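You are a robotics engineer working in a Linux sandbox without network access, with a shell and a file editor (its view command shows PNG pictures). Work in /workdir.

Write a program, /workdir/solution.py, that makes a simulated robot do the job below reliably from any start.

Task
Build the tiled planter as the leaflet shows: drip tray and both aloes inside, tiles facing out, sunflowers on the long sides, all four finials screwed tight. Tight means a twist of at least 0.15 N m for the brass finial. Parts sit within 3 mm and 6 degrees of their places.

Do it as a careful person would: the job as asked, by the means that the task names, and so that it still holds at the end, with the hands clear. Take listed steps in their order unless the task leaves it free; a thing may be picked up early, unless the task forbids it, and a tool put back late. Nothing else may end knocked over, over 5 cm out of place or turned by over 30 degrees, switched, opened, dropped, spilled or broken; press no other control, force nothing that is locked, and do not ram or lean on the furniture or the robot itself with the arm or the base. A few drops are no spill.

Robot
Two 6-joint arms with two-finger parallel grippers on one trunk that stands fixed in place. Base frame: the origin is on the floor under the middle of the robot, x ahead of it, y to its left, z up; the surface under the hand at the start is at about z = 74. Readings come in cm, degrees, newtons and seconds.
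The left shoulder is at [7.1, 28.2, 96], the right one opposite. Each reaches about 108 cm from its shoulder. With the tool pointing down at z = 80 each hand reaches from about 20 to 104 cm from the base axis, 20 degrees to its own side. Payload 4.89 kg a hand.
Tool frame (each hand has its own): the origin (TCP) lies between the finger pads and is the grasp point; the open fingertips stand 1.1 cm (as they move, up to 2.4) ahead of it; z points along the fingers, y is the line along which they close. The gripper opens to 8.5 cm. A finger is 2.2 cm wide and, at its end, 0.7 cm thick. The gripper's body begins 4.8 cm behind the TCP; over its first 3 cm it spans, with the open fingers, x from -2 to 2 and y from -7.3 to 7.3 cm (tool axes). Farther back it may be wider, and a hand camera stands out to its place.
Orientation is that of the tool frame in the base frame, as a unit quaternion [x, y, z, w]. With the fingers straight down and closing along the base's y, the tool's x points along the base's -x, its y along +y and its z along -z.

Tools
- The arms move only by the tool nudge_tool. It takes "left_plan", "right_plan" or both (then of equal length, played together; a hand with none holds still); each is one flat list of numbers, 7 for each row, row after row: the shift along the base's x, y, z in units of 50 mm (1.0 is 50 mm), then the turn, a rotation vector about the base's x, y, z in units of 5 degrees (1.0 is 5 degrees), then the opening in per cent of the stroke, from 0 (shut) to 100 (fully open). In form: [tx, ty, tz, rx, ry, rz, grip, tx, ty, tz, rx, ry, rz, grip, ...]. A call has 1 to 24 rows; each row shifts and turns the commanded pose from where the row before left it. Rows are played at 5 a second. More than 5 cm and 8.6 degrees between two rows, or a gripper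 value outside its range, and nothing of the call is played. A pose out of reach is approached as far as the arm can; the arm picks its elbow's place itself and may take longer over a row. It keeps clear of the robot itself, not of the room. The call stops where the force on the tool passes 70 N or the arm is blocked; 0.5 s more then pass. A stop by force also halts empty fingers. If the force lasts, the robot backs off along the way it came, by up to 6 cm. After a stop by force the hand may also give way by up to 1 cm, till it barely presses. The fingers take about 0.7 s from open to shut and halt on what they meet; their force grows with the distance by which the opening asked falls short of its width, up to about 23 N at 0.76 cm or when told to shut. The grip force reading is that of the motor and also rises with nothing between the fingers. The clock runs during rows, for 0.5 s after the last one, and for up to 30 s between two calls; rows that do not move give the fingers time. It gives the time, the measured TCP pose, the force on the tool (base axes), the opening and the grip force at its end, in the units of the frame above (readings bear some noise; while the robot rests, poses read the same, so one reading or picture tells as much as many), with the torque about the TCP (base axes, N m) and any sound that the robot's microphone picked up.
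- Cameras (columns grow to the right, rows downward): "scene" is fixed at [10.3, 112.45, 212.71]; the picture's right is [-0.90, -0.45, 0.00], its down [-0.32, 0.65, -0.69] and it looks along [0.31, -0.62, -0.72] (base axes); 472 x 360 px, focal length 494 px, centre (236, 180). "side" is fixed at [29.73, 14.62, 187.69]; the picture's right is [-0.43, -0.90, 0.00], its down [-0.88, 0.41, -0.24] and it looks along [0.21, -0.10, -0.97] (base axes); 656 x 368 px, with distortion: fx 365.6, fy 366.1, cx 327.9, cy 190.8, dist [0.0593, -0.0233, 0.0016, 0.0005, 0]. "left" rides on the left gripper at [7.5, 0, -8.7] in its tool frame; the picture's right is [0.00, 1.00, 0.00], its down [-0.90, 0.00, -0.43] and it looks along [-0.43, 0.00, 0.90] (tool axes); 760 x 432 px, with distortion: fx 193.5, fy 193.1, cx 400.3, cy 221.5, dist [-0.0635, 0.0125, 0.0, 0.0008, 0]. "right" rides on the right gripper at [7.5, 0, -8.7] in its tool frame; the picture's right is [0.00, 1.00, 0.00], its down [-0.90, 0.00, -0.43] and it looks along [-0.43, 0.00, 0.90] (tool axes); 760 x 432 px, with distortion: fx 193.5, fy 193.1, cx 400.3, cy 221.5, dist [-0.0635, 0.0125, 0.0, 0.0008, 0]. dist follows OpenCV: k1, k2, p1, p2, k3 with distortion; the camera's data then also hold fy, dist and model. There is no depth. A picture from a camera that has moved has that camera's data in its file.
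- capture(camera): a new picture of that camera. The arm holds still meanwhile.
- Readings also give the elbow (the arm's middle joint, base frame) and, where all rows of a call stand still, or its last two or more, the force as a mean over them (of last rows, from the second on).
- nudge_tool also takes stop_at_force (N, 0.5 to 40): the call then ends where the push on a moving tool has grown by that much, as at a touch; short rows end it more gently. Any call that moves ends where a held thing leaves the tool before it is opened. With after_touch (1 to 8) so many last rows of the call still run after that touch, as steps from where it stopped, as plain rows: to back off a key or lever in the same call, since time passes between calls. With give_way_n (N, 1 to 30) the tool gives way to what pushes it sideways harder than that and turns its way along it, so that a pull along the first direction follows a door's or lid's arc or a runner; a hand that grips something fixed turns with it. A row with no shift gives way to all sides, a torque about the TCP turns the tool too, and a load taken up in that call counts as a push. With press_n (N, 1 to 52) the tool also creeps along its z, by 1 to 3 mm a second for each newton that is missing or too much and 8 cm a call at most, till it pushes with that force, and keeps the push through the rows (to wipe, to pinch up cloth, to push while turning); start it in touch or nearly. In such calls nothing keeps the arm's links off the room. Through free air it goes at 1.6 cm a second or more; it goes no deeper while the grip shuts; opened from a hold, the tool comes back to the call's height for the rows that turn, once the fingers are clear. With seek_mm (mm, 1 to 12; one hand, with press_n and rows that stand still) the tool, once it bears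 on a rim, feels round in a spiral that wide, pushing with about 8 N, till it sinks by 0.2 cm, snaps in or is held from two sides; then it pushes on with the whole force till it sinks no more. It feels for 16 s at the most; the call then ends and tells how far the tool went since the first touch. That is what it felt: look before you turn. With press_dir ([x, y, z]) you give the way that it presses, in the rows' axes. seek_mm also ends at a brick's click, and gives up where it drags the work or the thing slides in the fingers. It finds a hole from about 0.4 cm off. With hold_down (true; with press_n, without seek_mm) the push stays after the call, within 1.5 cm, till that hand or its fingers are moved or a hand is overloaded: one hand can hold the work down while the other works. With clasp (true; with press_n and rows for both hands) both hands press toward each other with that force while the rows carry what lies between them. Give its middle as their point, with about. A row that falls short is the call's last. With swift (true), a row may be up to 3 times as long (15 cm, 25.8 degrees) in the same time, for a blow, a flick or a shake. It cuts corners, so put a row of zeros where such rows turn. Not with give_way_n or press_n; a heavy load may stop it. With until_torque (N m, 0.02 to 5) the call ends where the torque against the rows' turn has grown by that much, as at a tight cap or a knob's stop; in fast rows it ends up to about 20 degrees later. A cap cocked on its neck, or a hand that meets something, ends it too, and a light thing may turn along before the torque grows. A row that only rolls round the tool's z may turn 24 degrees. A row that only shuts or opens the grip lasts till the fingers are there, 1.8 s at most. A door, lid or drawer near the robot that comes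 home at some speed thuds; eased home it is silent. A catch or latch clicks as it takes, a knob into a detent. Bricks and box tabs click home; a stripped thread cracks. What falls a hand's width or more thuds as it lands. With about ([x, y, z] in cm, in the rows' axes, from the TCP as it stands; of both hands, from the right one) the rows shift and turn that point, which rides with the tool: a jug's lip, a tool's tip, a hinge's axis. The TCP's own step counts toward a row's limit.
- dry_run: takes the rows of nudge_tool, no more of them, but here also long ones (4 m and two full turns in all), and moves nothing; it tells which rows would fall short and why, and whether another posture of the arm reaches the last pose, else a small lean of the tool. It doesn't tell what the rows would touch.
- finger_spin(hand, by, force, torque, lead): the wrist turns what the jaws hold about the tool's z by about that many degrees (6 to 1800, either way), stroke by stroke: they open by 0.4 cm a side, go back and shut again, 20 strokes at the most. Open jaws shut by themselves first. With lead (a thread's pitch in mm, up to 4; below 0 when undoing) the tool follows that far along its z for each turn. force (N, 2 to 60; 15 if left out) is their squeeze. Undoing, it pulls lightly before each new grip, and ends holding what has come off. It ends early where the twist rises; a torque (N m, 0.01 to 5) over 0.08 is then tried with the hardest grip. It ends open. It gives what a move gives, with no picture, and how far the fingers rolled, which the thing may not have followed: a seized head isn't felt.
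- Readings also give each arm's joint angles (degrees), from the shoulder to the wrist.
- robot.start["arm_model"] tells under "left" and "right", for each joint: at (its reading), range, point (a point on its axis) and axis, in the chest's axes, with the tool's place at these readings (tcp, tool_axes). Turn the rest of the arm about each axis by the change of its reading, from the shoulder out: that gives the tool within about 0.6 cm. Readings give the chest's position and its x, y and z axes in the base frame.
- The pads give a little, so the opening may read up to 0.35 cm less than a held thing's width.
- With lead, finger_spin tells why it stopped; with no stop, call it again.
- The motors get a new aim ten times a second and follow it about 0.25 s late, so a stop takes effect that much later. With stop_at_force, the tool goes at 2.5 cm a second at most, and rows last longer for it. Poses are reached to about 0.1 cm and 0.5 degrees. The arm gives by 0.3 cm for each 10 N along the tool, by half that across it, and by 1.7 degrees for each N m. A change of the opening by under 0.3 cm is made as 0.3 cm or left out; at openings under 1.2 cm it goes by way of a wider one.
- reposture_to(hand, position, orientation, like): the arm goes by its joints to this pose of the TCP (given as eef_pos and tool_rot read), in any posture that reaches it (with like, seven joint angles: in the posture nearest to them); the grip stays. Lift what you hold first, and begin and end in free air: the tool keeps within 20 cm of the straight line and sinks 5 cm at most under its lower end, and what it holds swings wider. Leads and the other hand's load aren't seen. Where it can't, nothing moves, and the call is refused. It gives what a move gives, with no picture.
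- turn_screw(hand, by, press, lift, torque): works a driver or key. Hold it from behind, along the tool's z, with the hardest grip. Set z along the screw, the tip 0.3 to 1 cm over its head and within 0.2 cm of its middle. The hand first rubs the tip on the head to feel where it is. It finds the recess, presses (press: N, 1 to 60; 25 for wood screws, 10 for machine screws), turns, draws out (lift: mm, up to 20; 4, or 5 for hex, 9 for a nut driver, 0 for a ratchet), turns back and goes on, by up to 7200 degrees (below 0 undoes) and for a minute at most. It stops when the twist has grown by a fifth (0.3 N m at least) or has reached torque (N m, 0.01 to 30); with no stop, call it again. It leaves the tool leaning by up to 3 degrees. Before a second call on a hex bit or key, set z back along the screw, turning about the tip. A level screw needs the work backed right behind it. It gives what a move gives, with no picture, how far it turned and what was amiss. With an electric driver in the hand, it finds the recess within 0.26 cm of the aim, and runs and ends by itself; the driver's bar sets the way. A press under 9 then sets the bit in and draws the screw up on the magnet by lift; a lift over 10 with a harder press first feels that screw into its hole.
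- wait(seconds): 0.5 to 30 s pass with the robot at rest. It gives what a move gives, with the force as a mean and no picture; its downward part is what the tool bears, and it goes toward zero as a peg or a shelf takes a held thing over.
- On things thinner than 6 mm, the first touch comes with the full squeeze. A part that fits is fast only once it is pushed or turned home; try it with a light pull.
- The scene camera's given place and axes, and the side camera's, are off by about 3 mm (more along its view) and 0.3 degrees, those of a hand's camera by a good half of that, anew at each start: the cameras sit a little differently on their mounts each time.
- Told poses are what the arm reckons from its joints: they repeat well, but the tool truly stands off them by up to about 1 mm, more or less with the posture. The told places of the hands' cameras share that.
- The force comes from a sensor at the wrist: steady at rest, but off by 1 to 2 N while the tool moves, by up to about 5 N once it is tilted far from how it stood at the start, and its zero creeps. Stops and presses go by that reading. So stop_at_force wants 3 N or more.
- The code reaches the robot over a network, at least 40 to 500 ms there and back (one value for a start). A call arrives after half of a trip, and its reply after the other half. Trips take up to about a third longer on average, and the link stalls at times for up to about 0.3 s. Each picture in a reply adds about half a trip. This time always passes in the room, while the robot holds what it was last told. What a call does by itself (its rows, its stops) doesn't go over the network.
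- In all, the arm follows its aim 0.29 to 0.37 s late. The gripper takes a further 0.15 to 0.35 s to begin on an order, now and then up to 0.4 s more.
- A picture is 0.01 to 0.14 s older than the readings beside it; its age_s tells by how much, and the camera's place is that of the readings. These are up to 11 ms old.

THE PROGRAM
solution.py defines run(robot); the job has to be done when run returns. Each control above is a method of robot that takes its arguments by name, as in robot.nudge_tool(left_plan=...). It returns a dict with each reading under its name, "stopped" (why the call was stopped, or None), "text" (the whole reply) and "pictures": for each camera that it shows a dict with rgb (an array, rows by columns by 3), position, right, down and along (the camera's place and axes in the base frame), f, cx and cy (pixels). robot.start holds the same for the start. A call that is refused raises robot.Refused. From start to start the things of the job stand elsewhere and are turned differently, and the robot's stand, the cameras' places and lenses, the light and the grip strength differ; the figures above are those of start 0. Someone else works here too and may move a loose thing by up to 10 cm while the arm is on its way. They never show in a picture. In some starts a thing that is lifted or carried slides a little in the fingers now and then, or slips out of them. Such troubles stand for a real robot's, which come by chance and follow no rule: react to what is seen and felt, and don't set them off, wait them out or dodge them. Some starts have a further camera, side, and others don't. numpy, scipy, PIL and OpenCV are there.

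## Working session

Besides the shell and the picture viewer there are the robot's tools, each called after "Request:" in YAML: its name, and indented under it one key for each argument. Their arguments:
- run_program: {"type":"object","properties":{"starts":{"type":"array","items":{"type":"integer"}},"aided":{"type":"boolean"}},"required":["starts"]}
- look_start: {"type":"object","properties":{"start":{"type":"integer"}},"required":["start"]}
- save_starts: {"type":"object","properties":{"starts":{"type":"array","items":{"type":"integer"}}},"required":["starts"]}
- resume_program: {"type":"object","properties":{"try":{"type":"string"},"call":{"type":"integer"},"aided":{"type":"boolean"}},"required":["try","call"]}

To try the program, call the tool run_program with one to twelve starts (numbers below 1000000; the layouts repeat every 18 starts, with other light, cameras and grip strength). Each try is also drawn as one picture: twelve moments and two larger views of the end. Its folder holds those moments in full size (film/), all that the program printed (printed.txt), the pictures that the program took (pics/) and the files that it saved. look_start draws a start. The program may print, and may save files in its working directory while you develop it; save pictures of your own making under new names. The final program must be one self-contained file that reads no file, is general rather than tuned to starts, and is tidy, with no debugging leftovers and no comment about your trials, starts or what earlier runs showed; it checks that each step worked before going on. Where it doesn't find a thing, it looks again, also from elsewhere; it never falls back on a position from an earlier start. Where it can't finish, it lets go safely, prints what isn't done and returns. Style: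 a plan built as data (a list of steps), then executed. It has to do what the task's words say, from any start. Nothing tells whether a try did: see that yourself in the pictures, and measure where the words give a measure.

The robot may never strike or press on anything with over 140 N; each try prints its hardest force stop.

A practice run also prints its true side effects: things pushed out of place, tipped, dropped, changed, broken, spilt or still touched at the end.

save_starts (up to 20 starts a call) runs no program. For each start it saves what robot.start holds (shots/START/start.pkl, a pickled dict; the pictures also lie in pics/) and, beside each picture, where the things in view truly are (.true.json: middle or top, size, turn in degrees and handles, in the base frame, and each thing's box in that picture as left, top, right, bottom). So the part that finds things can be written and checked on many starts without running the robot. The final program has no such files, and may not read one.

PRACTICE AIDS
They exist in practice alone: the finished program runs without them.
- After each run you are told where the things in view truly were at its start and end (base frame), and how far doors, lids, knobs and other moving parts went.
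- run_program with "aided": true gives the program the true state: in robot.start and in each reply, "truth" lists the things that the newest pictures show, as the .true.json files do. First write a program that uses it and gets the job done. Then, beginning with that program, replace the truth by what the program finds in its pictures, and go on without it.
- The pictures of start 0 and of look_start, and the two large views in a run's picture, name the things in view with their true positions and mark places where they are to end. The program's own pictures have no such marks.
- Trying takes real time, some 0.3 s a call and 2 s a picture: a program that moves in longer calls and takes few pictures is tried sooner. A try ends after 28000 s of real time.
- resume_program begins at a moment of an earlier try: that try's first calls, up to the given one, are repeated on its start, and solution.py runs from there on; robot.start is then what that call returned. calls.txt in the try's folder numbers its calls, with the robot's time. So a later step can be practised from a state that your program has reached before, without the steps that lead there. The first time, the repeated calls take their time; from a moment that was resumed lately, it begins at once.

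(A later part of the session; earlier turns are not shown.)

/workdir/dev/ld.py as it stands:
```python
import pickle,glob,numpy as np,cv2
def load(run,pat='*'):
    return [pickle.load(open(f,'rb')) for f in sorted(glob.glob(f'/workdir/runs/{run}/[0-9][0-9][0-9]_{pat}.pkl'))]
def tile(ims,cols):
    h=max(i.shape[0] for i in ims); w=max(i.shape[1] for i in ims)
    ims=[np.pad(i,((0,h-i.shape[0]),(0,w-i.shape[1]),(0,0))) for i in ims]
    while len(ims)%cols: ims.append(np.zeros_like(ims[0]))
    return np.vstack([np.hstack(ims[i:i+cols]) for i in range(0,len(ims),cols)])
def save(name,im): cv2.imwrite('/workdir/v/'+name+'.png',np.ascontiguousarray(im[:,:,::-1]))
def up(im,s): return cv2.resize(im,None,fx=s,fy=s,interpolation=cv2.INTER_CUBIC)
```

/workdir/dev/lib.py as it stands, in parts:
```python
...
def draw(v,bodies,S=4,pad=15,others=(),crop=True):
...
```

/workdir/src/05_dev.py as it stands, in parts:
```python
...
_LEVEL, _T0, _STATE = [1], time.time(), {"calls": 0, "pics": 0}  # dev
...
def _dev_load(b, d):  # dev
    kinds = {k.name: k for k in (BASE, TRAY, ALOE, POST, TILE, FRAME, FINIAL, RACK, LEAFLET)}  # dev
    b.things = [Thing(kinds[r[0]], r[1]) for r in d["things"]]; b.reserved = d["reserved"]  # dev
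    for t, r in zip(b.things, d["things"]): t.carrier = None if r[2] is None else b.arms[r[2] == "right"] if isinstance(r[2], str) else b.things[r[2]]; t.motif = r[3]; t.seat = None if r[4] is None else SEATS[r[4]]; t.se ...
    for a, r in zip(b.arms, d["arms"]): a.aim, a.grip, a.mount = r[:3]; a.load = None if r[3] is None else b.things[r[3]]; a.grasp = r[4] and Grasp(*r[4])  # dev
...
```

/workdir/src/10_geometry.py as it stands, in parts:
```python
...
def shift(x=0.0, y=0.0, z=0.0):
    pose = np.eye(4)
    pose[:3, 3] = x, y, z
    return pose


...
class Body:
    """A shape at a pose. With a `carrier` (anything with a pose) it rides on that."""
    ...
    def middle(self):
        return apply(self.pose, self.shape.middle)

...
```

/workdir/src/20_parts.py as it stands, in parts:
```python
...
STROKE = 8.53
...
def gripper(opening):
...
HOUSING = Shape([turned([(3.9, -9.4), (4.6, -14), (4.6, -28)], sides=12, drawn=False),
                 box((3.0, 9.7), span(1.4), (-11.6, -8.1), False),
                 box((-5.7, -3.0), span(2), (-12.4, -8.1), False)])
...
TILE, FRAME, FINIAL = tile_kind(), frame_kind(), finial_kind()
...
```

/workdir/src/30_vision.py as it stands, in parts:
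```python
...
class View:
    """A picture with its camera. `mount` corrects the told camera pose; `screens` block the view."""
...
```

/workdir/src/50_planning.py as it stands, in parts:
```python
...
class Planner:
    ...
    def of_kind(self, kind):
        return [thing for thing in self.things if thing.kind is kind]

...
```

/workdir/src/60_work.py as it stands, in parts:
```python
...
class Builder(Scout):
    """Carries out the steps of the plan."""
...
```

```bash
cd /workdir && cat src/55_seeing.py src/60_work.py src/70_plan.py
```

```text
# ---------------------------------------------------------------------------------------------
# Moving about and looking
# ---------------------------------------------------------------------------------------------

# Where each hand looks from first: x, y toward its own side, and yaw toward its own side.
SURVEY = (54, 36, 0), (54, 10, 0), (68, 10, 0), (83, 10, -90), (86, 36, -90), (70, 36, 0)
SECOND_SURVEY = (48, 24, 50), (62, 0, -50), (76, 20, 120), (76, 32, -140), (60, 30, 130)
SURVEY_HEIGHT = 104.0
WHOLE_TABLE = (34, 122), (-78, 64)


class Scout(Planner):
    """Moves the hands clear of everything, and keeps track of the things by their cameras."""

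    def look(self, arm):
        view = View(arm.picture(), arm.mount, [body for each in self.arms for body in each.bodies])
        _dev_look(self, arm, view)  # dev
        return view

    def move(self, arm, poses):
        stopped = arm.play(poses)
        self.check_grip(arm)
        if stopped:
            raise Setback(f"the {arm.name} arm was stopped: {stopped}")

    def check_grip(self, arm):
        if arm.load and arm.opening < arm.grasp.width - min(0.6 * arm.grasp.width, 0.9):
            thing, arm.load = arm.load, None
            thing.ride(None)
            thing.lost = True
            raise Setback(f"the {thing.name} slipped out of the fingers")

    def travel(self, arm, goal, opening=None):
        """Goes to the lowest safe pose above a goal; the other arm goes home first."""
        idle = self.other(arm)
        if np.linalg.norm(idle.aim[:3, 3] - idle.home[:3, 3]) > 2:
            self.fly(idle, idle.home)
        return self.fly(arm, goal, opening)

    def fly(self, arm, goal, opening=None):
        way = self.way(arm, goal, self.terrain(), opening or arm.grip)
        if way[0, 2, 3] > arm.aim[2, 3] + 0.3:
            self.move(arm, arm.path(arm.aim, way[0], 2.0)[1:])
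        arm.grip = opening or arm.grip
        self.move(arm, way[::-2][::-1])
        return way[-1]

    def look_from(self, point, heading, distance=4.0):
        """A picture of a point from the side of `heading`, taken by the handiest arm that can."""
        terrain, poses = self.terrain(), []
        for aside in (0, 30, -30, 60, -60):
            for far in (distance, distance - 4, distance - 8):
                spot = point + apply(turn(z=heading + aside), far * X)
                tool = pointing(*spot[:2], TABLE + 14, heading + aside + 180)
                tool = raised(tool, max(terrain.shortfall(apply(tool, gripper(STROKE).skin), 2.0), 0))
                poses += [(abs(aside) / 10 + distance - far + self.comfort(arm, tool[None], terrain, 1)[0]
                           + np.linalg.norm(arm.aim[:3, 3] - spot) / 15, arm, tool)
                          for arm in self.arms if not arm.load]
        cost, arm, tool = min(poses, key=lambda entry: entry[0])
        if np.isinf(cost):
            return []
        self.travel(arm, tool, STROKE)
        return [self.look(arm)]

    def survey(self, stations):
        views = []
        for arm in self.arms:
            for x, y, yaw in stations:
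                goal = pointing(x, arm.side * y, SURVEY_HEIGHT, arm.side * yaw)
                if self.tabletop:
                    self.travel(arm, goal, STROKE)
                else:
                    self.move(arm, arm.path(arm.aim, goal)[1:])
                views.append(self.look(arm))
                arm.views.append(views[-1])
            self.move(arm, arm.path(arm.aim, arm.home)[1:])
        return views

    def find_parts(self):
        """Maps the table, looking again from other places if parts are missing."""
        self.things, self.tabletop = [], None
        for arm in self.arms:
            arm.grip = STROKE
            self.move(arm, arm.path(arm.aim, raised(arm.aim, max(SURVEY_HEIGHT - arm.aim[2, 3], 0))))
        self.move(self.arms[1], self.arms[1].path(self.arms[1].aim, self.arms[1].home)[1:])
        board = Board(self.survey(SURVEY), *WHOLE_TABLE)
        self.tabletop, self.things = Tabletop(board), board.find_leaflet()
        for attempt in range(2):
            for kind, count in INVENTORY:
                self.things += board.find(kind, count - len(self.of_kind(kind)), self.things,
                                          kind.stances[:1 + attempt], self.tabletop)
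                if kind is TILE and not self.of_kind(RACK) and len(self.of_kind(TILE)) == count:
                    self.things.append(rack_under(self.of_kind(TILE)))
            self.tabletop.find_clutter(board, self.things)
            missing = [kind.name for kind, count in INVENTORY if len(self.of_kind(kind)) < count]
            if not missing:
                return
            if not attempt:
                board = Board(board.views + self.survey(SECOND_SURVEY), *WHOLE_TABLE)
        raise Setback(f"not found: {', '.join(missing)}")

    def calibrate(self):
        """Finds how each camera sits on its hand, from views all around one spot."""
        for arm in self.arms[::-1]:
            spot = self.base.middle
            toward = unit((arm.shoulder - spot) * (1, 1, 0))
            spot = spot + toward * max(4 - arm.slack(np.r_[spot[:2], 98]), 0)
            heading = np.degrees(np.arctan2(-toward[1], -toward[0])) + 10 * arm.side
            views = []
            for yaw, height in ((-120, 17), (-40, 23), (40, 17), (120, 23)):
                self.travel(arm, pointing(*spot[:2], TABLE + height, heading - arm.side * yaw))
                views.append(self.look(arm))
            near = [thing for thing in self.things if thing.kind not in (LEAFLET, RACK, ALOE)
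                    and np.linalg.norm(thing.middle - spot) < 14 + thing.shape.radius]
            for thing in near:
                self.refit(thing, views)
            arm.views += views
            fit = Fit([(thing, view) for thing in near for view in views],
                      [Freedom([arm, *arm.views], "mount", [0.17] * 3 + [0.2] * 3)]
                      + [resting_freedom(thing, 0.3) for thing in near], self.things, (5, 3, 2))
            note(f"mount {arm.name} {show(arm.mount)} {fit.score:.2f} doubt {fit.doubt[:6].round(3)} {[t.name for t in near]}")  # dev
            if fit.score < FAIR_FIT:
                raise Setback(f"the {arm.name} camera could not be calibrated")
        views = [view for arm in self.arms for view in arm.views]
        for thing in self.standing(self.of_kind(LEAFLET)):
            fit_resting(thing, best_views(thing, views, 5), self.things, 0.3, (5, 3, 2))

    def read_tiles(self):
        """Looks at both faces of the tiles whose flower has not shown yet."""
        for tile in self.of_kind(TILE):
            for side in (-90, 90):
                if not tile.motif:
                    views = self.look_from(tile.middle, yaw_of(tile.pose) + side)
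                    for each in self.of_kind(TILE):
                        if not each.motif:
                            read_motif(each, views, self.things)
        motifs = [tile.motif for tile in self.of_kind(TILE)]
        if any(motifs.count(motif) != count for motif, count in MOTIFS.items()):
            for tile in self.of_kind(TILE):
                tile.motif = None
            raise Setback("the flowers on the tiles could not be told apart")

    def refit(self, thing, views):
        """Updates the pose of a thing that rests; tells whether it is there."""
        others = neighbours(thing, self.things)
        if thing is self.base:
            return self.refit_base(views)
        starts = 1 if thing.seen_closely else stance_of(thing).starts
        trials = [Thing(thing.kind, about(thing.middle, turn(z=stance_of(thing).period * k / starts))
                        @ thing.pose) for k in range(starts)]
        fits = [fit_resting(trial, views, others, 0.3, (10, 4, 2)) for trial in trials]
        best = np.argmax([fit.score for fit in fits])
        note(f"  refit {thing.name} {show(trials[best].pose)} moved {show(inverse(thing.pose) @ trials[best].pose)} score {fits[best].score:.2f} support {fits[best].support:.0f} {_dev_truth(trials[best])}", 2)  # dev
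        if fits[best].score < PRESENT:
            return False
        thing.pose, thing.seen_closely = trials[best].pose, True
        return True

    def refit_base(self, views):
        base, before = self.base, self.base.pose
        base.pose = placed(*before[:2, 3], TABLE, yaw_of(before))
        parts = [thing for thing in self.things if thing is base or thing.carrier is base
                 and thing.kind not in (ALOE, TRAY)]
        freedom = resting_freedom(base, 0.25, sway=0.08)
        fit = Fit([(part, view) for part in parts for view in views], [freedom], self.things,
                  (9, 4, 2), search_grid(freedom))
        note(f"  base {show(base.pose)} moved {show(inverse(before) @ base.pose)} score {fit.score:.2f} support {fit.support:.0f} doubt {fit.doubt.round(3)} {_dev_truth(base)}", 2)  # dev
        if fit.score < PRESENT:
            base.pose = before
        return fit.score >= PRESENT

    def refit_load(self, arm, view):
        """Updates how a held thing lies between the pads, in case it has slid."""
        thing, before = arm.load, arm.load.offset
        pads = shift(z=fingertip(arm.opening) - 0.7)
        results = []
        for slide, twist, reach in ((0.03, 0.4, (3, 2)), (0.3, 4.0, (14, 6, 3, 2))):
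            thing.offset = before
            freedom = Freedom([thing], "offset", [slide, 0.02, slide, 0.3, twist, 0.3], pads)
            steps = lattice(*[np.linspace(-2, 2, 9) if free else [0] for free in (1, 0, 1, 0, 1, 0)])
            fit = Fit([(thing, view)], [freedom], (), reach, steps if slide > 0.1 else None)
            results.append((fit.score, thing.offset))
            note(f"  hold {thing.name} {show(inverse(pads) @ thing.offset @ inverse(before) @ pads)} foot {(thing.offset - before)[:3, 3].round(2)} score {fit.score:.2f} support {fit.support:.0f} {_dev_truth(thing)}", 2)  # dev
        (firm_score, firm), (loose_score, loose) = results
        thing.offset = loose if loose_score > firm_score + 0.08 else firm

    def search(self, thing):
        """Finds a thing that is not where it was: first around that place, then anywhere."""
        middle, others = thing.middle, self.standing([thing])
        thing.lost = True
        stances = thing.kind.stances
        views = [view for heading in (180, 60, -60) for view in self.look_around(middle, heading)]
        reach = 15 + thing.shape.radius
        area = [(max(at - reach, low), min(at + reach, high))
                for at, (low, high) in zip(middle, WHOLE_TABLE)]
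        found = Board(views, *area).find(thing.kind, 1, others, stances, self.tabletop)
        if not found:
            board = Board(self.survey(SURVEY), *WHOLE_TABLE)
            found = board.find(thing.kind, 1, others, stances, self.tabletop)
        if not found:
            raise Setback(f"the {thing.name} was not found again")
        thing.ride(None)
        thing.pose, thing.seen_closely, thing.lost = found[0].pose, False, False
        note(f"found {thing.name} at {show(thing.pose)} {_dev_truth(thing)}")  # dev

    def look_around(self, point, heading):
        arm = max(self.arms, key=lambda arm: min(arm.slack(point + 22 * UP), 10)
                  - np.linalg.norm(arm.aim[:3, 3] - point) / 10)
        spot = np.r_[point[:2], TABLE + 24]
        spot[1] = max(spot[1], self.tabletop.wall + 22)
        spot += unit((arm.shoulder - spot) * (1, 1, 0)) * max(2 - arm.slack(spot), 0)
        self.travel(arm, pointing(*spot, heading + 180), STROKE)
        return [self.look(arm)]
# ---------------------------------------------------------------------------------------------
# Handling the parts
# ---------------------------------------------------------------------------------------------

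TOUCH = 3.5
THREAD_LENGTH, THREAD_PITCH, TWIST = 0.65, 1.0, 0.22


class Builder(Scout):
    """Carries out the steps of the plan."""

    def take(self, thing, goal, detour):
        """Picks a thing up; returns the place on its way to the goal that this grasp serves."""
        leg = None
        for _ in range(8):
            if thing.lost:
                self.search(thing)
            leg = leg or self.route(thing, goal, detour)
            if not leg.pick:
                raise Setback(f"there is no way to bring the {thing.name} to its place")
            arm, hand = leg.pick.arm, leg.pick.hand
            note(f"take {thing.name} {show(thing.pose)} {arm.name} lean {lean_of(thing.pose @ hand):.0f} cost {leg.cost:.1f} to {show(leg.place.pose)}")  # dev
            expected = thing.pose @ hand
            hover = self.travel(arm, expected, approach_opening(leg.pick.grasp))
            if not self.refit(thing, [self.look(arm)]):
                thing.lost, leg = True, None
                continue
            tool = thing.pose @ hand
            change = inverse(expected) @ tool
            off, turned_by = np.linalg.norm(change[:3, 3]), np.linalg.norm(rotation_vector(change))
            if off > 0.4 or turned_by > 5:
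                leg = None
            elif off < 0.2 and turned_by < 2.5:
                self.grasp(thing, leg.pick, hover[2, 3])
                return leg.place
        raise Setback(f"the {thing.name} could not be located well enough")

    def grasp(self, thing, option, height):
        arm, tool = option.arm, thing.pose @ option.hand
        arm.settle(raised(tool, height - tool[2, 3]))
        if arm.lower(tool, 0.6, TOUCH) > 0.2:
            thing.seen_closely = False
            raise Setback(f"the fingers met something on their way to the {thing.name}")
        arm.set_grip(0.0)
        note(f"  grasp opening {arm.opening} of {option.grasp.width} err {show(inverse(tool) @ arm.pose)} F {arm.reading('ft_force')}", 2)  # dev
        if abs(arm.opening - option.grasp.width) > 0.3:
            arm.set_grip(approach_opening(option.grasp))
            thing.seen_closely = False
            raise Setback(f"the fingers missed the {thing.name}")
        error = inverse(arm.pose) @ tool
        arm.load, arm.grasp = thing, option.grasp
        thing.carrier, thing.seat = arm, None
        thing.offset = (shift(error[0, 3], 0, error[2, 3]) @ turn(y=rotation_vector(error)[1])
                        @ inverse(option.hand))

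    def put_option(self, arm, place):
        held = arm.grasp._replace(pose=inverse(arm.load.offset))
        options = self.options(place, self.terrain(), release_opening, place.entry + 2, [held], [arm])
        return next(iter(options.values()), None)

    def line_up(self, arm, place):
        """Holds the load right above a place; returns the tool's pose at the end of the way down."""
        for _ in range(5):
            option = self.put_option(arm, place)
            if not option:
                raise Setback(f"the {arm.load.name} can't be set down as it is held")
            alike = option.hand @ arm.load.offset
            expected = place.pose @ option.hand
            self.travel(arm, expected)
            view = self.look(arm)
            self.refit_load(arm, view)
            if place.carrier and not self.refit(place.carrier, [view]):
                place.carrier.lost = True
                raise Setback(f"the {place.carrier.name} is not where it was")
            tool = place.pose @ alike @ inverse(arm.load.offset)
            change = inverse(expected) @ tool
            if np.linalg.norm(change[:3, 3]) < 0.25 and np.linalg.norm(rotation_vector(change)) < 2:
                arm.settle(raised(tool, place.entry + 0.7))
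                return raised(tool, option.drop)
        raise Setback(f"the {arm.load.name} could not be lined up")

    def insert(self, arm, place):
        """Lowers the load into a place, feeling for the way in if it lands on an edge."""
        for _ in range(3):
            tool = self.line_up(arm, place)
            mouth = place.pose[2, 3] + place.entry - 0.45
            for feels in range(3):
                depth = arm.load.pose[2, 3] - mouth
                short = arm.lower(raised(arm.aim, -depth), 1.2, TOUCH) if place.entry > 1 and depth > 0 else 0
                if short < 0.15:
                    arm.lower(raised(arm.aim, tool[2, 3] - arm.aim[2, 3] - 0.1), 0.6, TOUCH)
                self.check_grip(arm)
                left = arm.pose[2, 3] - tool[2, 3]
                note(f"  insert {arm.load.name} left {left:.2f} lateral {(arm.pose - tool)[:2, 3].round(2)} F {arm.reading('ft_force')} {_dev_truth(arm.load)}", 1 if left > 0.3 else 2)  # dev
                if left < (min(0.45, 0.55 * place.entry) if place.entry else 0.6):
                    return
                if not place.entry or feels == 2:
                    break
                arm.play([arm.aim] * 3, press_n=6, seek_mm=3, press_dir=[0, 0, -1])
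                note(f"  seek {arm.link.readings['stopped']} lateral {(arm.pose - tool)[:3, 3].round(2)}")  # dev
        raise Setback(f"the {arm.load.name} does not go in")

    def release(self, arm, place):
        thing = arm.load
        arm.set_grip(release_opening(arm.grasp))
        alike = min(thing.kind.turns, key=lambda alike: np.linalg.norm(place.pose @ alike - thing.pose))
        arm.load, thing.carrier = None, place.carrier if place.carrier is self.base else None
        thing.pose = place.pose @ alike

    def bring(self, thing, goal, detour=False):
        """Moves a thing till it is held at a goal, and returns the arm that holds it there."""
        for _ in range(4):
            place = self.take(thing, goal, detour)
            arm = thing.carrier
            self.insert(arm, place)
            if place is goal:
                return arm
            self.release(arm, place)
            if detour:
                return None
        raise Setback(f"the {thing.name} could not be brought to its place")

    def set_down(self, arm):
        """Puts whatever a hand holds on a free place."""
        thing = arm.load
        here = Place(thing.kind, placed(*thing.pose[:2, 3], TABLE, yaw_of(thing.pose)))
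        if arm.grasp.sags:
            arm.lower(raised(arm.aim, -2.0), 2.0, 3 * TOUCH)
            self.release(arm, here)
            return
        stations = self.stations(thing, here, self.terrain())
        place = next((place for _, place in zip(range(200), stations) if self.put_option(arm, place)), None)
        if not place:
            raise Setback(f"there is no room to put the {thing.name} down")
        self.insert(arm, place)
        self.release(arm, place)

    def recover(self):
        """Empties the hands, and finds what is lost."""
        for arm in self.arms:
            if arm.load:
                self.set_down(arm)
        for thing in self.things:
            if thing.lost:
                self.search(thing)

    def place_of(self, seat):
        return Place(seat.kind, seat.pose, self.base, seat.entry, seat.drop, seat.lean)

    def prepare_site(self):
        """Clears a place that the hands can reach, and slides the base there."""
        self.reserved = self.site()
        site = Place(BASE, self.reserved[-1])
        for thing in self.standing([self.base]):
            if thing.kind.grasps and self.intrudes(thing, self.reserved):
                goal = self.place_of(next(seat for seat in SEATS if seat.kind is thing.kind))
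                goal.carrier = site
                self.bring(thing, goal, detour=True)
        if np.linalg.norm(site.pose - self.base.pose) > 0.1:
            self.take(self.base, site, False)
            arm = self.base.carrier
            sweep = self.sweep(self.base.pose, site.pose, 20)
            tools = [raised(pose, SLIDE_HEIGHT) @ inverse(self.base.offset) for pose in sweep]
            self.move(arm, arm.path(arm.aim, tools[0], 0.2)[1:])
            self.move(arm, tools)
            arm.lower(raised(arm.aim, -SLIDE_HEIGHT), SLIDE_HEIGHT, 3 * TOUCH)
            self.release(arm, site)
            self.fly(arm, raised(arm.aim, 8), STROKE)
            self.base.lost = not self.refit_base([self.look(arm)])
            if self.base.lost or np.linalg.norm(self.base.middle - site.middle) > 1.0:
                raise Setback("the base did not arrive at its site")
        self.reserved = [self.base.pose]

    def supply(self, seat):
        """The loose part that is easiest to bring to a seat."""
        place = self.place_of(seat)
        loose = [thing for thing in self.of_kind(seat.kind)
                 if thing.seat is None and thing.motif == seat.motif]
        return min(loose, key=lambda thing: min(self.direct(thing, place).cost, 30)
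                   + np.linalg.norm(thing.middle - place.middle) / 20)

    def fit_part(self, seat):
        thing, place = self.supply(seat), self.place_of(seat)
        arm = self.bring(thing, place)
        self.release(arm, place)
        self.confirm(thing, seat, arm)

    def screw_on(self, seat):
        finial = self.supply(seat)
        start = self.place_of(seat._replace(pose=raised(seat.pose, THREAD_LENGTH)))
        arm = self.bring(finial, start)
        for _ in range(5):
            stopped = arm.command("finger_spin", hand=arm.name, by=720, lead=THREAD_PITCH,
                                  torque=TWIST, force=15)
            note(f"  spin {stopped} z {arm.pose[2, 3] - self.base.pose[2, 3]:.2f}")  # dev
            if stopped:
                break
        self.release(arm, self.place_of(seat))
        if not stopped or "twist" not in stopped:
            raise Setback("the finial did not come tight")
        self.confirm(finial, seat, arm)

    def misfit(self, thing, views):
        """How far a built-in part is from its seat, in cm and degrees; inf if it isn't seen."""
        seated = thing.offset
        if not self.refit_base(views):
            return np.inf, np.inf
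        axes = shift(*apply(seated, thing.shape.middle))
        spread = [0.12, 0.12, 0.25, 1.2, 1.2, 2.0]
        fit = Fit([(thing, view) for view in views], [Freedom([thing], "offset", spread, axes)],
                  neighbours(thing, self.things), (6, 3, 2))
        error, thing.offset = inverse(axes) @ thing.offset @ inverse(seated) @ axes, seated
        note(f"  misfit {thing.name} {show(error)} score {fit.score:.2f} support {fit.support:.0f} doubt {fit.doubt.round(2)} {_dev_truth(thing)}", 2)  # dev
        if fit.score < PRESENT:
            return np.inf, np.inf
        return np.linalg.norm(error[:3, 3]), np.linalg.norm(rotation_vector(error))

    def confirm(self, thing, seat, arm):
        """Checks in new pictures that a part sits in its seat."""
        self.fly(arm, raised(arm.aim, 2), max(arm.grip, 5.0))
        views = [self.look(arm)]
        if seat.motif:
            views += self.look_from(thing.middle, yaw_of(thing.pose) - 90)
            note(f"  paint {paint_shares(thing.pose, views, neighbours(thing, self.things)).round(2)}", 2)  # dev
        self.misfit(thing, views)
        thing.seat = seat

    def stand_clear(self):
        for arm in self.arms:
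            self.fly(arm, arm.home)
# ---------------------------------------------------------------------------------------------
# The plan
# ---------------------------------------------------------------------------------------------

FRAME_SEAT = PLATE_TOP + POST_HEIGHT
FINIAL_SEAT = FRAME_SEAT + FRAME_HEIGHT

# A part's place in the base's axes; the last four fields are those of a Place.
Seat = namedtuple("Seat", "kind pose entry drop lean motif", defaults=(0.0, MAX_LEAN, None))

SEATS = [
    Seat(TRAY, shift(z=PLATE_TOP), SILL_TOP - PLATE_TOP),
    *[Seat(ALOE, shift(4.6 * side, 0, PLATE_TOP + TRAY_FLOOR), 1.25) for side in SIDES],
    *[Seat(POST, shift(x, y, PLATE_TOP), (ROD_TOP if x else MIDDLE_ROD_TOP) - PLATE_TOP, 2.5)
      for x, y in RODS],
    *[Seat(TILE, placed(i * ROD_X / 2, j * ROD_Y, SILL_TOP, 90 + 90 * j), FRAME_SEAT - SILL_TOP, 2.0,
           25, "sunflower") for j in SIDES for i in SIDES],
    *[Seat(TILE, placed(side * ROD_X, 0, SILL_TOP, 90 * side), FRAME_SEAT - SILL_TOP, 2.0, 25, "daisy")
      for side in SIDES],
    Seat(FRAME, shift(z=FRAME_SEAT), ROD_TOP - FRAME_SEAT, 1.5),
    *[Seat(FINIAL, shift(x, y, FINIAL_SEAT), ROD_TOP - FINIAL_SEAT - THREAD_LENGTH, 0.0, 8)
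      for x, y in CORNER_RODS],
]

Step = namedtuple("Step", "name action arguments", defaults=((),))

PLAN = [
    Step("find the parts", Builder.find_parts),
    Step("calibrate the cameras", Builder.calibrate),
    Step("tell the tiles apart", Builder.read_tiles),
    Step("stand the base within reach", Builder.prepare_site),
    *[Step(f"fit the {seat.motif or ''} {seat.kind.name}".replace("  ", " "), Builder.fit_part, (seat,))
      for seat in SEATS if seat.kind is not FINIAL],
    *[Step("screw on a finial", Builder.screw_on, (seat,)) for seat in SEATS if seat.kind is FINIAL],
    Step("stand clear", Builder.stand_clear),
]
ATTEMPTS = 4


def carry_out(builder, step):
    for _ in range(ATTEMPTS):
        try:
            builder.recover()
            step.action(builder, *step.arguments)
            return True
        except Setback as setback:
            print(f"{step.name}: {setback}")
            note(f"SETBACK {step.name}: {setback}", 9)  # dev
    return False


def run(robot):
    link = Link(robot)
    builder = Builder([Arm(link, name) for name in ("left", "right")])
    first = _dev_resume(builder)  # dev
    for number, step in enumerate(PLAN):
        if number < first: continue  # dev
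        if not _dev_step(builder, number, step): return  # dev
        if not carry_out(builder, step):
            print("Not done:", "; ".join(left.name for left in PLAN[number:]))
            return
    print("The planter is built.")
```

View /workdir/start0/pics/000_side.png

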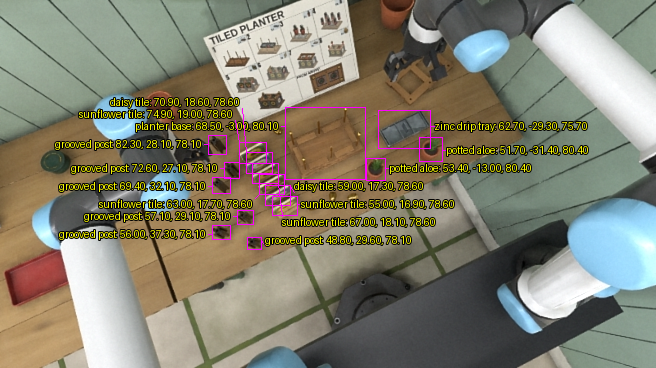

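```bash
cd /workdir && cat dev/lib.py dev/build.py; ls dev runs/013_start0 | head -150; grep -v '^\[[0-9]* c[0-9]* p[0-9]*\]     ' runs/013_start0/log.txt | cut -c1-220 | sed -n 60,140p
```

```text
import sys,time,glob,json; sys.path.insert(0,'/workdir/dev')
from ld import *
for _f in sorted(glob.glob('/workdir/src/*.py')): exec(compile(open(_f).read(),_f,'exec'))
def tool(r,h=None):
    h=h or r['cam']; T=shift(*r['read'][h+'_eef_pos']); T[:3,:3]=Rotation.from_quat(r['read'][h+'_tool_rot']).as_matrix(); return T
def views(run,pat,mount=None):
    vs=[]
    for r in load(run,pat):
        v=View(r['pic'],mount,[Body(gripper(round(r['read'][r['cam']+'_opening'],1)),tool(r))]); v.cam=r['cam']; vs.append(v)
    return vs
def rname(i): return ('011_start%d' if i<9 else '012_start%d')%i
def truth(i):
    t={}
    for f in glob.glob(f'/workdir/shots/{i}/pics/*.true.json'):
        for o in json.load(open(f))['things']: t[(o['name'],tuple(o['centre']))]=o
    return list(t.values())
def draw(v,bodies,S=4,pad=15,others=(),crop=True):
    tr=[Trace(b,v,2,[o for o in others if o is not b]) for b in bodies]; px=np.vstack([t.pixels for t in tr])
    if not len(px): return np.zeros((8,8,3),np.uint8)
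    lo=np.maximum(px.min(0)-pad,0).astype(int); hi=(px.max(0)+pad).astype(int)
    if not crop: lo=np.array([0,0]); hi=np.array([760,432])
    im=up(v.rgb[lo[1]:hi[1],lo[0]:hi[0]],S)
    for p in px: cv2.circle(im,tuple(np.round(((p-lo+.5)*S-.5)*8).astype(int)),5,(0,255,255),-1,cv2.LINE_AA,3)
    return im
import glob,sys,re
final='final' in sys.argv
extra=[a for a in sys.argv[1:] if a.endswith('.py')]
parts=[]
for f in sorted(glob.glob('/workdir/src/*.py'))+extra:
    s=open(f).read()
    if final: s='\n'.join(l for l in s.split('\n') if not l.endswith('# dev'))
    if s.strip(): parts.append(s.strip('\n'))
cfg=[a for a in sys.argv[1:] if a.startswith('{')]
if cfg and not final: parts.append('_CFG.update(%s)'%cfg[0])
open('/workdir/solution.py','w').write('\n\n\n'.join(parts)+'\n')
dev:
__pycache__
basic.py
build.py
c1.py
dim.py
f1.py
f2.py
f3.py
geo.py
ld.py
lib.py
log.txt
m1.py
m2.py
m3.py
mount0.npy
o1.txt
o2.txt
p1.py
p2.py
survey2.py
sv.py
t1.py
t2.py
t3.py
t4.py
world0.pkl
world1.pkl
world10.pkl
world11.pkl
world12.pkl
world13.pkl
world14.pkl
world15.pkl
world16.pkl
world17.pkl
world2.pkl
world3.pkl
world4.pkl
world5.pkl
world6.pkl
world7.pkl
world8.pkl
world9.pkl

runs/013_start0:
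calls.txt
film
film.png
log.txt
look0005.pkl
look0007.pkl
look0009.pkl
look0011.pkl
look0013.pkl
look0015.pkl
look0018.pkl
look0020.pkl
look0022.pkl
look0024.pkl
look0026.pkl
look0028.pkl
look0031.pkl
look0033.pkl
look0035.pkl
look0037.pkl
look0041.pkl
look0043.pkl
look0045.pkl
look0047.pkl
look0049.pkl
look0052.pkl
look0054.pkl
look0056.pkl
look0058.pkl
look0060.pkl
look0064.pkl
look0066.pkl
look0077.pkl
look0079.pkl
look0088.pkl
look0098.pkl
look0107.pkl
look0116.pkl
look0118.pkl
look0127.pkl
look0136.pkl
look0140.pkl
look0149.pkl
look0159.pkl
look0162.pkl
look0169.pkl
look0180.pkl
look0183.pkl
look0192.pkl
look0204.pkl
look0207.pkl
look0216.pkl
look0226.pkl
look0230.pkl
look0239.pkl
look0249.pkl
look0251.pkl
look0260.pkl
look0263.pkl
look0275.pkl
look0277.pkl
look0286.pkl
look0293.pkl
pics
printed.txt
solution.py
step01.pkl
step02.pkl
step03.pkl
step04.pkl
step05.pkl
step06.pkl
step07.pkl
step08.pkl
step09.pkl
step10.pkl
step11.pkl
step12.pkl
step13.pkl
top.pkl
[58 c29 p12]    frame 0.62 0.46 [ 78.2 -43.2  74.6]
[58 c29 p12]    frame 0.45 0.26 [ 80.9 -51.9  74.6]
[58 c29 p12]    frame 0.43 0.25 [ 75.5 -34.4  74.6]
[58 c29 p12]    frame 0.25 0.18 [107.1  46.2  74.6]
[58 c29 p12]    frame 0.21 0.18 [102.6  50.9  74.6]
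[58 c29 p12]    frame 0.22 0.16 [112.9  51.4  74.6]
[58 c29 p12]    frame 0.19 0.15 [104.7  39.1  74.6]
[58 c29 p12]    frame 0.17 0.16 [54.  50.8 74.6]
[60 c29 p12]    finial 0.64 0.73 [52.   9.4 75.2]
[60 c29 p12]    finial 0.61 0.69 [52.   2.4 75.2]
[60 c29 p12]    finial 0.51 0.78 [80.3  8.6 75.2]
[60 c29 p12]    finial 0.58 0.63 [49.3 -3.1 75.2]
[61 c29 p12] == 1 calibrate the cameras t47.8 cpu 18
[87 c37 p16]   base [68.56, -2.9, 73.94][-0.2, -0.3, 90.7] moved [-0.05, -0.05, -0.06][-0.3, -0.1, 0.8] score 0.43 support 3525 doubt [0.004 0.004 0.014 0.044 0.048 0.026] TRUTH d[0.03, 0.09, -0.01] yaw 1
[87 c37 p16] mount right [-0.16, -0.06, -0.08][0.0, 0.0, 0.0] 0.64 doubt [0.03  0.017 0.012 0.035 0.09  0.178] ['base']
[108 c47 p20]   base [68.7, -2.89, 73.84][0.1, 0.2, 90.4] moved [0.04, -0.14, -0.1][0.5, 0.1, 0.4] score 0.43 support 3499 doubt [0.004 0.004 0.013 0.043 0.047 0.025] TRUTH d[0.22, 0.11, -0.11] yaw 0
[109 c47 p20] mount left [-0.11, 0.03, 0.17][-0.0, -0.1, -0.0] 0.73 doubt [0.029 0.016 0.011 0.033 0.089 0.178] ['base']
[110 c47 p20] == 2 tell the tiles apart t106.7 cpu 22
[115 c49 p21]    motif [[0.0, 0.0], [0.0, 0.0]]
[122 c52 p22]    motif [[0.0, 0.0], [0.06, 0.47]]
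[122 c52 p22] == 3 stand the base within reach t120.0 cpu 22
[124 c52 p22] site [68.54, -2.97, 73.84][0.1, 0.2, 90.0] -> [68.54, -2.97, 73.84][0.0, 0.0, 90.0] cost 4.0
[131 c52 p22] take finial [79.18, 9.22, 75.22][32.0, 85.8, -32.0] left lean 0 cost 11.1 to [78.0, 38.6, 75.22][-69.3, 69.3, 69.3]
[141 c54 p23]   refit finial [79.3, 9.45, 75.22][34.2, 85.2, -34.2] moved [0.0, 0.25, -0.06][2.8, 0.0, -0.0] score 0.50 support 50 
[141 c54 p23] take finial [79.3, 9.45, 75.22][34.2, 85.2, -34.2] left lean 0 cost 11.1 to [78.0, 38.6, 75.22][-69.3, 69.3, 69.3]
[144 c56 p24]   refit finial [79.38, 9.7, 75.22][36.9, 84.4, -36.9] moved [0.0, 0.24, -0.11][3.4, 0.0, -0.0] score 0.41 support 58 
[144 c56 p24] take finial [79.38, 9.7, 75.22][36.9, 84.4, -36.9] left lean 0 cost 11.1 to [78.0, 38.6, 75.22][-69.3, 69.3, 69.3]
[146 c58 p25]   refit finial [79.38, 9.93, 75.22][39.9, 83.5, -39.9] moved [0.0, 0.16, -0.17][3.8, 0.0, -0.0] score 0.43 support 59 
[146 c58 p25] take finial [79.38, 9.93, 75.22][39.9, 83.5, -39.9] left lean 0 cost 11.1 to [78.0, 38.6, 75.22][-69.3, 69.3, 69.3]
[148 c60 p26]   refit finial [79.57, 9.63, 75.22][44.7, 81.7, -44.7] moved [0.0, -0.04, 0.35][6.3, 0.0, -0.0] score 0.46 support 58 
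[156 c60 p26] take finial [79.57, 9.63, 75.22][44.7, 81.7, -44.7] right lean 20 cost 15.5 to [76.0, -20.6, 75.22][69.3, 69.3, -69.3]
[171 c64 p27]   refit finial [79.79, 9.98, 75.22][46.6, 81.0, -46.6] moved [0.0, 0.37, -0.17][2.5, 0.0, -0.0] score 0.47 support 47 
[171 c64 p27] take finial [79.79, 9.98, 75.22][46.6, 81.0, -46.6] right lean 20 cost 15.5 to [76.0, -20.6, 75.22][69.3, 69.3, -69.3]
[174 c66 p28]   refit finial [79.74, 9.88, 75.22][45.5, 81.4, -45.5] moved [0.0, -0.09, 0.06][-1.4, 0.0, 0.0] score 0.39 support 73 
[181 c72 p28]   grasp opening 3.08 of 2.48 err [0.04, 0.01, 0.01][-0.1, 0.3, -0.2] F [-0.3  0.7  2.2]
[183 c73 p28] SETBACK stand the base within reach: the fingers missed the finial
[185 c73 p28] site [68.54, -2.97, 73.84][0.1, 0.2, 90.0] -> [68.54, -2.97, 73.84][0.0, 0.0, 90.0] cost 4.0
[192 c73 p28] take finial [79.74, 9.88, 75.22][45.5, 81.4, -45.5] left lean 0 cost 12.4 to [78.0, 38.6, 75.22][-69.3, 69.3, 69.3]
[208 c77 p29]   refit finial [79.52, 7.36, 75.22][-26.7, 87.1, 26.7] moved [0.0, -1.51, 2.03][-92.5, -0.0, 0.0] score 0.73 support 50 
[215 c77 p29] take finial [79.52, 7.36, 75.22][-26.7, 87.1, 26.7] left lean 20 cost 13.9 to [78.0, 38.6, 75.22][-69.3, 69.3, 69.3]
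[224 c79 p30]   refit finial [79.51, 7.41, 75.22][-25.2, 87.4, 25.2] moved [0.0, 0.05, 0.02][2.0, 0.0, -0.0] score 0.74 support 74 
[231 c85 p30]   grasp opening 2.43 of 2.48 err [0.01, -0.05, -0.0][-0.3, 0.0, -0.3] F [0.3 1.5 0. ]
[238 c88 p31]   hold finial [0.03, -0.02, 0.03][0.0, 0.0, 0.0] foot [ 0.03 -0.02  0.03] score 0.60 support 62 
[238 c88 p31]   hold finial [-0.07, -0.03, 0.21][0.0, -0.3, 0.0] foot [-0.08 -0.03  0.21] score 0.62 support 66 
[246 c93 p31]   insert finial left -0.01 lateral [0.04 0.1 ] F [0.3 0.7 1.6] 
[247 c94 p31] == 4 fit the tray t231.8 cpu 57
[247 c94 p31] take tray [62.89, -29.13, 74.0][0.0, 0.0, 92.1] right lean 12 cost 2.8 to [68.55, -2.97, 75.67][0.1, 0.2, 90.0]
[256 c98 p32]   refit tray [62.71, -29.17, 74.0][0.0, 0.0, 92.0] moved [-0.03, 0.18, 0.0][0.0, 0.0, -0.0] score 0.63 support 360 TRUTH d[0.01, 0.13, 0.0] yaw 0
[263 c104 p32]   grasp opening 0.41 of 0.41 err [0.03, 0.03, 0.0][-0.1, 0.1, -0.2] F [ 0.  -0.3 -0.8]
[270 c107 p33]   hold tray [-0.0, 0.07, 0.02][-0.5, -0.3, -0.3] foot [-0.01  0.09  0.02] score 0.66 support 381 TRUTH d[-0.0, 0.08, 0.02] yaw 0
[270 c107 p33]   hold tray [-0.15, -0.02, 0.52][0.3, -8.8, 0.0] foot [-0.47 -0.03  0.42] score 0.63 support 363 TRUTH d[0.11, -0.02, -0.49] yaw 0
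[270 c107 p33]   base [68.53, -2.94, 73.89][0.1, 0.1, 90.0] moved [0.03, 0.01, 0.05][-0.0, -0.0, -0.0] score 0.71 support 473 doubt [0.007 0.012 0.036 0.101 0.085 0.053] TRUTH d[0.05, 0.06, -0.06] yaw 0
[280 c112 p33]   insert tray left 0.08 lateral [0.03 0.03] F [ 0.2 -0.6  0.2] TRUTH d[0.06, 0.09, 0.0] yaw 0
[285 c116 p34]   base [68.54, -2.93, 73.94][-0.0, 0.0, 90.1] moved [0.01, -0.01, 0.05][-0.2, -0.0, 0.0] score 0.65 support 903 doubt [0.004 0.006 0.01  0.049 0.046 0.027] TRUTH d[0.04, 0.07, -0.01] yaw 0
[285 c116 p34]   misfit tray [0.04, 0.02, -0.0][-1.1, 0.1, 0.0] score 0.71 support 365 doubt [0.01 0.01 0.02 0.41 0.19 0.11] TRUTH d[0.04, 0.07, -0.03] yaw 0
[285 c116 p34] == 5 fit the aloe t271.9 cpu 58
[286 c116 p34] take aloe [53.53, -12.94, 74.0][0.0, 0.0, 0.0] right lean 31 cost 5.4 to [68.55, -7.53, 76.14][-0.0, 0.0, 90.1]
[290 c118 p35]   refit aloe [53.51, -12.93, 74.0][0.0, 0.0, 0.0] moved [-0.02, 0.01, 0.0][0.0, 0.0, 0.0] score 0.86 support 60 TRUTH d[0.11, 0.07, 0.02] yaw -1
[298 c124 p35]   grasp opening 5.56 of 5.6 err [0.05, -0.04, -0.03][-0.0, -0.0, 0.0] F [ 0.3 -1.5 -2.1]
[304 c127 p36]   hold aloe [0.01, 0.0, 0.01][-0.0, -0.0, 0.0] foot [0.01 0.   0.01] score 0.79 support 31 TRUTH d[0.04, 0.11, 0.06] yaw -1
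[304 c127 p36]   hold aloe [-0.03, 0.0, 0.15][-0.0, -0.5, 0.0] foot [-0.07  0.    0.12] score 0.82 support 33 TRUTH d[0.01, 0.09, -0.08] yaw -1
[304 c127 p36]   base [68.58, -2.91, 73.93][0.1, -0.0, 90.0] moved [0.02, -0.04, -0.01][0.0, -0.1, -0.1] score 0.57 support 389 doubt [0.013 0.009 0.035 0.089 0.093 0.075] TRUTH d[0.09, 0.08, -0.02] yaw -0
[312 c132 p36]   insert aloe left 0.10 lateral [0.01 0.01] F [-0.3 -1.7 -1.9] TRUTH d[0.09, 0.1, 0.04] yaw -1
[317 c136 p37]   base [68.58, -2.9, 73.94][-0.0, -0.0, 90.2] moved [0.0, 0.01, 0.01][-0.1, 0.1, 0.2] score 0.55 support 377 doubt [0.018 0.017 0.048 0.129 0.131 0.1  ] TRUTH d[0.08, 0.1, -0.01] yaw 0
[317 c136 p37]   misfit aloe [-0.01, 0.02, 0.14][0.1, 0.0, -0.4] score 0.73 support 61 doubt [0.02 0.02 0.1  1.19 1.19 1.85] TRUTH d[0.09, 0.1, -0.04] yaw -1
[317 c136 p37] == 6 fit the aloe t307.6 cpu 59
[318 c136 p37] take aloe [51.74, -31.37, 74.0][0.0, 0.0, 0.0] left lean 31 cost 5.9 to [68.56, 1.7, 76.14][-0.0, -0.0, 90.2]
[328 c140 p38]   refit aloe [51.77, -31.43, 74.0][0.0, 0.0, 0.0] moved [0.04, -0.06, 0.0][0.0, 0.0, 0.0] score 0.92 support 56 TRUTH d[0.07, -0.03, 0.02] yaw 41
[338 c146 p38]   grasp opening 5.56 of 5.6 err [0.04, -0.0, 0.02][0.1, 0.2, 0.0] F [-0.1  3.8  0.5]
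[344 c149 p39]   hold aloe [0.01, -0.03, 0.0][-0.0, -0.0, -0.0] foot [ 0.01 -0.03  0.  ] score 0.82 support 29 TRUTH d[0.07, 0.08, 0.02] yaw 41
[344 c149 p39]   hold aloe [0.02, -0.03, 0.0][-0.0, -0.3, -0.0] foot [-0.01 -0.03 -0.01] score 0.82 support 29 TRUTH d[0.07, 0.07, 0.03] yaw 41
[344 c149 p39]   base [68.58, -2.99, 73.85][-0.0, -0.1, 90.1] moved [-0.09, -0.0, -0.09][-0.1, -0.1, -0.1] score 0.68 support 624 doubt [0.006 0.01  0.023 0.094 0.065 0.038] TRUTH d[0.07, 0.0, -0.1] yaw 0
[354 c155 p39]   insert aloe left 0.12 lateral [0.02 0.02] F [ 0.8  3.6 -0.4] TRUTH d[0.08, 0.02, -0.0] yaw 41
[359 c159 p40]   base [68.56, -2.99, 73.84][0.1, -0.0, 90.1] moved [0.0, 0.01, -0.01][0.1, -0.0, -0.0] score 0.68 support 682 doubt [0.007 0.01  0.028 0.092 0.078 0.042] TRUTH d[0.07, 0.0, -0.11] yaw 0
[359 c159 p40]   misfit aloe [-0.0, -0.02, 0.12][-0.1, 0.0, 0.2] score 0.87 support 60 doubt [0.02 0.02 0.1  1.19 1.19 1.84] TRUTH d[0.06, -0.0, -0.12] yaw 41
[359 c159 p40] == 7 fit the post t354.5 cpu 60
[360 c159 p40] take post [72.64, 27.11, 74.0][0.0, 0.0, 63.6] left lean 0 cost 2.9 to [73.15, -12.13, 75.66][0.1, -0.0, 90.1]
[365 c162 p41]   refit post [72.63, 27.13, 74.0][0.0, 0.0, 63.7] moved [0.02, 0.02, 0.0][0.0, 0.0, 0.1] score 0.80 support 102 TRUTH d[0.03, 0.03, 0.0] yaw -0
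[371 c166 p41]   grasp opening 2.4 of 2.4 err [-0.02, -0.03, 0.03][-0.2, 0.3, -0.3] F [-0.6  0.2  0.6]
[381 c169 p42]   hold post [-0.03, -0.01, 0.0][0.4, -0.5, 0.0] foot [-0.09 -0.05  0.  ] score 0.77 support 82 TRUTH d[0.08, 0.03, 0.03] yaw -0
[381 c169 p42]   hold post [-0.19, -0.0, 0.2][0.4, 0.0, 0.0] foot [-0.19 -0.05  0.2 ] score 0.82 support 80 TRUTH d[0.22, 0.03, -0.17] yaw -0
```

```bash
cd /workdir && cat dev/ld.py && ls runs/013_start0/pics | head -80 && cat >> dev/lib.py <<'EOF'
import pickle as _pk
from PIL import Image as _Im
class _FakeArm:
    def __init__(s,name,read,rec):
        s.name=name; s.read=read; s.aim,s.grip,s.mount=rec[:3]; s.load=None; s.grasp=None
    @property
    def pose(s):
        T=shift(*s.read[s.name+'_eef_pos']); T[:3,:3]=Rotation.from_quat(s.read[s.name+'_tool_rot']).as_matrix(); return T
    @property
    def opening(s): return float(np.clip(s.read[s.name+'_opening'],0,STROKE))
    @property
    def bodies(s): return [Body(gripper(round(s.opening, 1)), s.pose), Body(HOUSING, s.pose)]
def look(run,n):
    """returns (builder-like, arm, view, dump) for look n of a run"""
    d=_pk.load(open(f'/workdir/runs/{run}/look{n:04d}.pkl','rb'))
    fs=sorted(glob.glob(f'/workdir/runs/{run}/pics/*_{d["cam"]}.png'))
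    told,focal,centre,lens=d['view']
    best=None
    for f in fs:
        j=json.load(open(f[:-4]+'.json')); e=np.linalg.norm(np.array(j['position'])-told[:3,3])+1e-4*abs(int(f.split('/')[-1].split('_')[0])-n)
        if best is None or e<best[0]: best=(e,f)
    rgb=np.array(_Im.open(best[1]).convert('RGB'))
    arms=[_FakeArm(nm,d['read'],r) for nm,r in zip(('left','right'),d['arms'])]
    b=Builder(arms); _dev_load(b,d)
    arm=arms[d['cam']=='right']
    pic={'rgb':rgb,'right':told[:3,0],'down':told[:3,1],'along':told[:3,2],'position':told[:3,3],'f':focal[0],'fy':focal[1],'cx':centre[0]+.5,'cy':centre[1]+.5,'dist':lens}
    v=View(pic,arm.mount,[x for a in arms for x in a.bodies]); v.file=best[1]
    _STATE['truth']=d.get('truth')
    return b,arm,v,d
EOF
cat runs/013_start0/pics/054_left.json
```

```text
import pickle,glob,numpy as np,cv2
def load(run,pat='*'):
    return [pickle.load(open(f,'rb')) for f in sorted(glob.glob(f'/workdir/runs/{run}/[0-9][0-9][0-9]_{pat}.pkl'))]
def tile(ims,cols):
    h=max(i.shape[0] for i in ims); w=max(i.shape[1] for i in ims)
    ims=[np.pad(i,((0,h-i.shape[0]),(0,w-i.shape[1]),(0,0))) for i in ims]
    while len(ims)%cols: ims.append(np.zeros_like(ims[0]))
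    return np.vstack([np.hstack(ims[i:i+cols]) for i in range(0,len(ims),cols)])
def save(name,im): cv2.imwrite('/workdir/v/'+name+'.png',np.ascontiguousarray(im[:,:,::-1]))
def up(im,s): return cv2.resize(im,None,fx=s,fy=s,interpolation=cv2.INTER_CUBIC)
000_left.json
000_left.png
000_right.json
000_right.png
000_scene.json
000_scene.png
000_side.json
000_side.png
006_left.json
006_left.png
008_left.json
008_left.png
011_left.json
011_left.png
014_left.json
014_left.png
016_left.json
016_left.png
019_left.json
019_left.png
022_right.json
022_right.png
025_right.json
025_right.png
027_right.json
027_right.png
030_right.json
030_right.png
032_right.json
032_right.png
035_right.json
035_right.png
039_right.json
039_right.png
041_right.json
041_right.png
044_right.json
044_right.png
046_right.json
046_right.png
052_left.json
052_left.png
054_left.json
054_left.png
057_left.json
057_left.png
059_left.json
059_left.png
062_left.json
062_left.png
066_left.json
066_left.png
069_left.json
069_left.png
071_left.json
071_left.png
073_left.json
073_left.png
075_left.json
075_left.png
081_right.json
081_right.png
083_right.json
083_right.png
097_left.json
097_left.png
100_left.json
100_left.png
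110_left.json
110_left.png
121_right.json
121_right.png
131_right.json
131_right.png
141_right.json
141_right.png
144_right.json
144_right.png
154_right.json
154_right.png
{"position": [61.32, -4.77, 105.74], "right": [-0.2465, 0.9692, -0.0006], "down": [0.8749, 0.2227, 0.4301], "along": [0.4169, 0.1055, -0.9028], "f": 193.5, "cx": 400.3, "cy": 221.5, "fy": 193.1, "dist": [-0.0635, 0.0125, 0.0, 0.0008, 0], "model": "radial", "age_s": 0.028}
```

```bash
cd /workdir && head -30 runs/013_start0/calls.txt | cut -c1-150; wc -l runs/013_start0/calls.txt; cat > dev/g1.py <<'EOF'
from lib import *
ims=[]
for n in (54,56,60,64,77,79):
    b,arm,v,d=look('013_start0',n)
    f=min(b.of_kind(FINIAL),key=lambda t:np.linalg.norm(t.middle[:2]-[80,9]))
    print(n,v.file)
    ims.append(draw(v,[f],S=5,pad=25,others=b.things))
save('a',tile(ims,3))
EOF
cd dev && export OMP_NUM_THREADS=1 OPENBLAS_NUM_THREADS=1 && python3 g1.py
```

```text
1 1.5 s nudge_tool
2 2.9 s nudge_tool
3 5.4 s nudge_tool
4 7.3 s nudge_tool
5 7.5 s capture
6 10.2 s nudge_tool
7 10.4 s capture
8 12.6 s nudge_tool
9 12.8 s capture
10 16.7 s nudge_tool
11 16.9 s capture
12 19.7 s nudge_tool
13 19.9 s capture
14 23.9 s nudge_tool
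15 24.1 s capture
16 26.9 s nudge_tool
17 28.5 s nudge_tool
18 28.7 s capture
19 31.4 s nudge_tool
20 31.6 s capture
21 33.7 s nudge_tool
22 33.9 s capture
23 37.9 s nudge_tool
24 38.1 s capture
25 40.8 s nudge_tool
26 41.0 s capture
27 45.0 s nudge_tool
28 45.2 s capture
29 47.8 s nudge_tool
30 69.0 s nudge_tool
293 runs/013_start0/calls.txt
54 /workdir/runs/013_start0/pics/069_left.png
56 /workdir/runs/013_start0/pics/071_left.png
60 /workdir/runs/013_start0/pics/075_left.png
64 /workdir/runs/013_start0/pics/081_right.png
77 /workdir/runs/013_start0/pics/097_left.png
79 /workdir/runs/013_start0/pics/100_left.png
```

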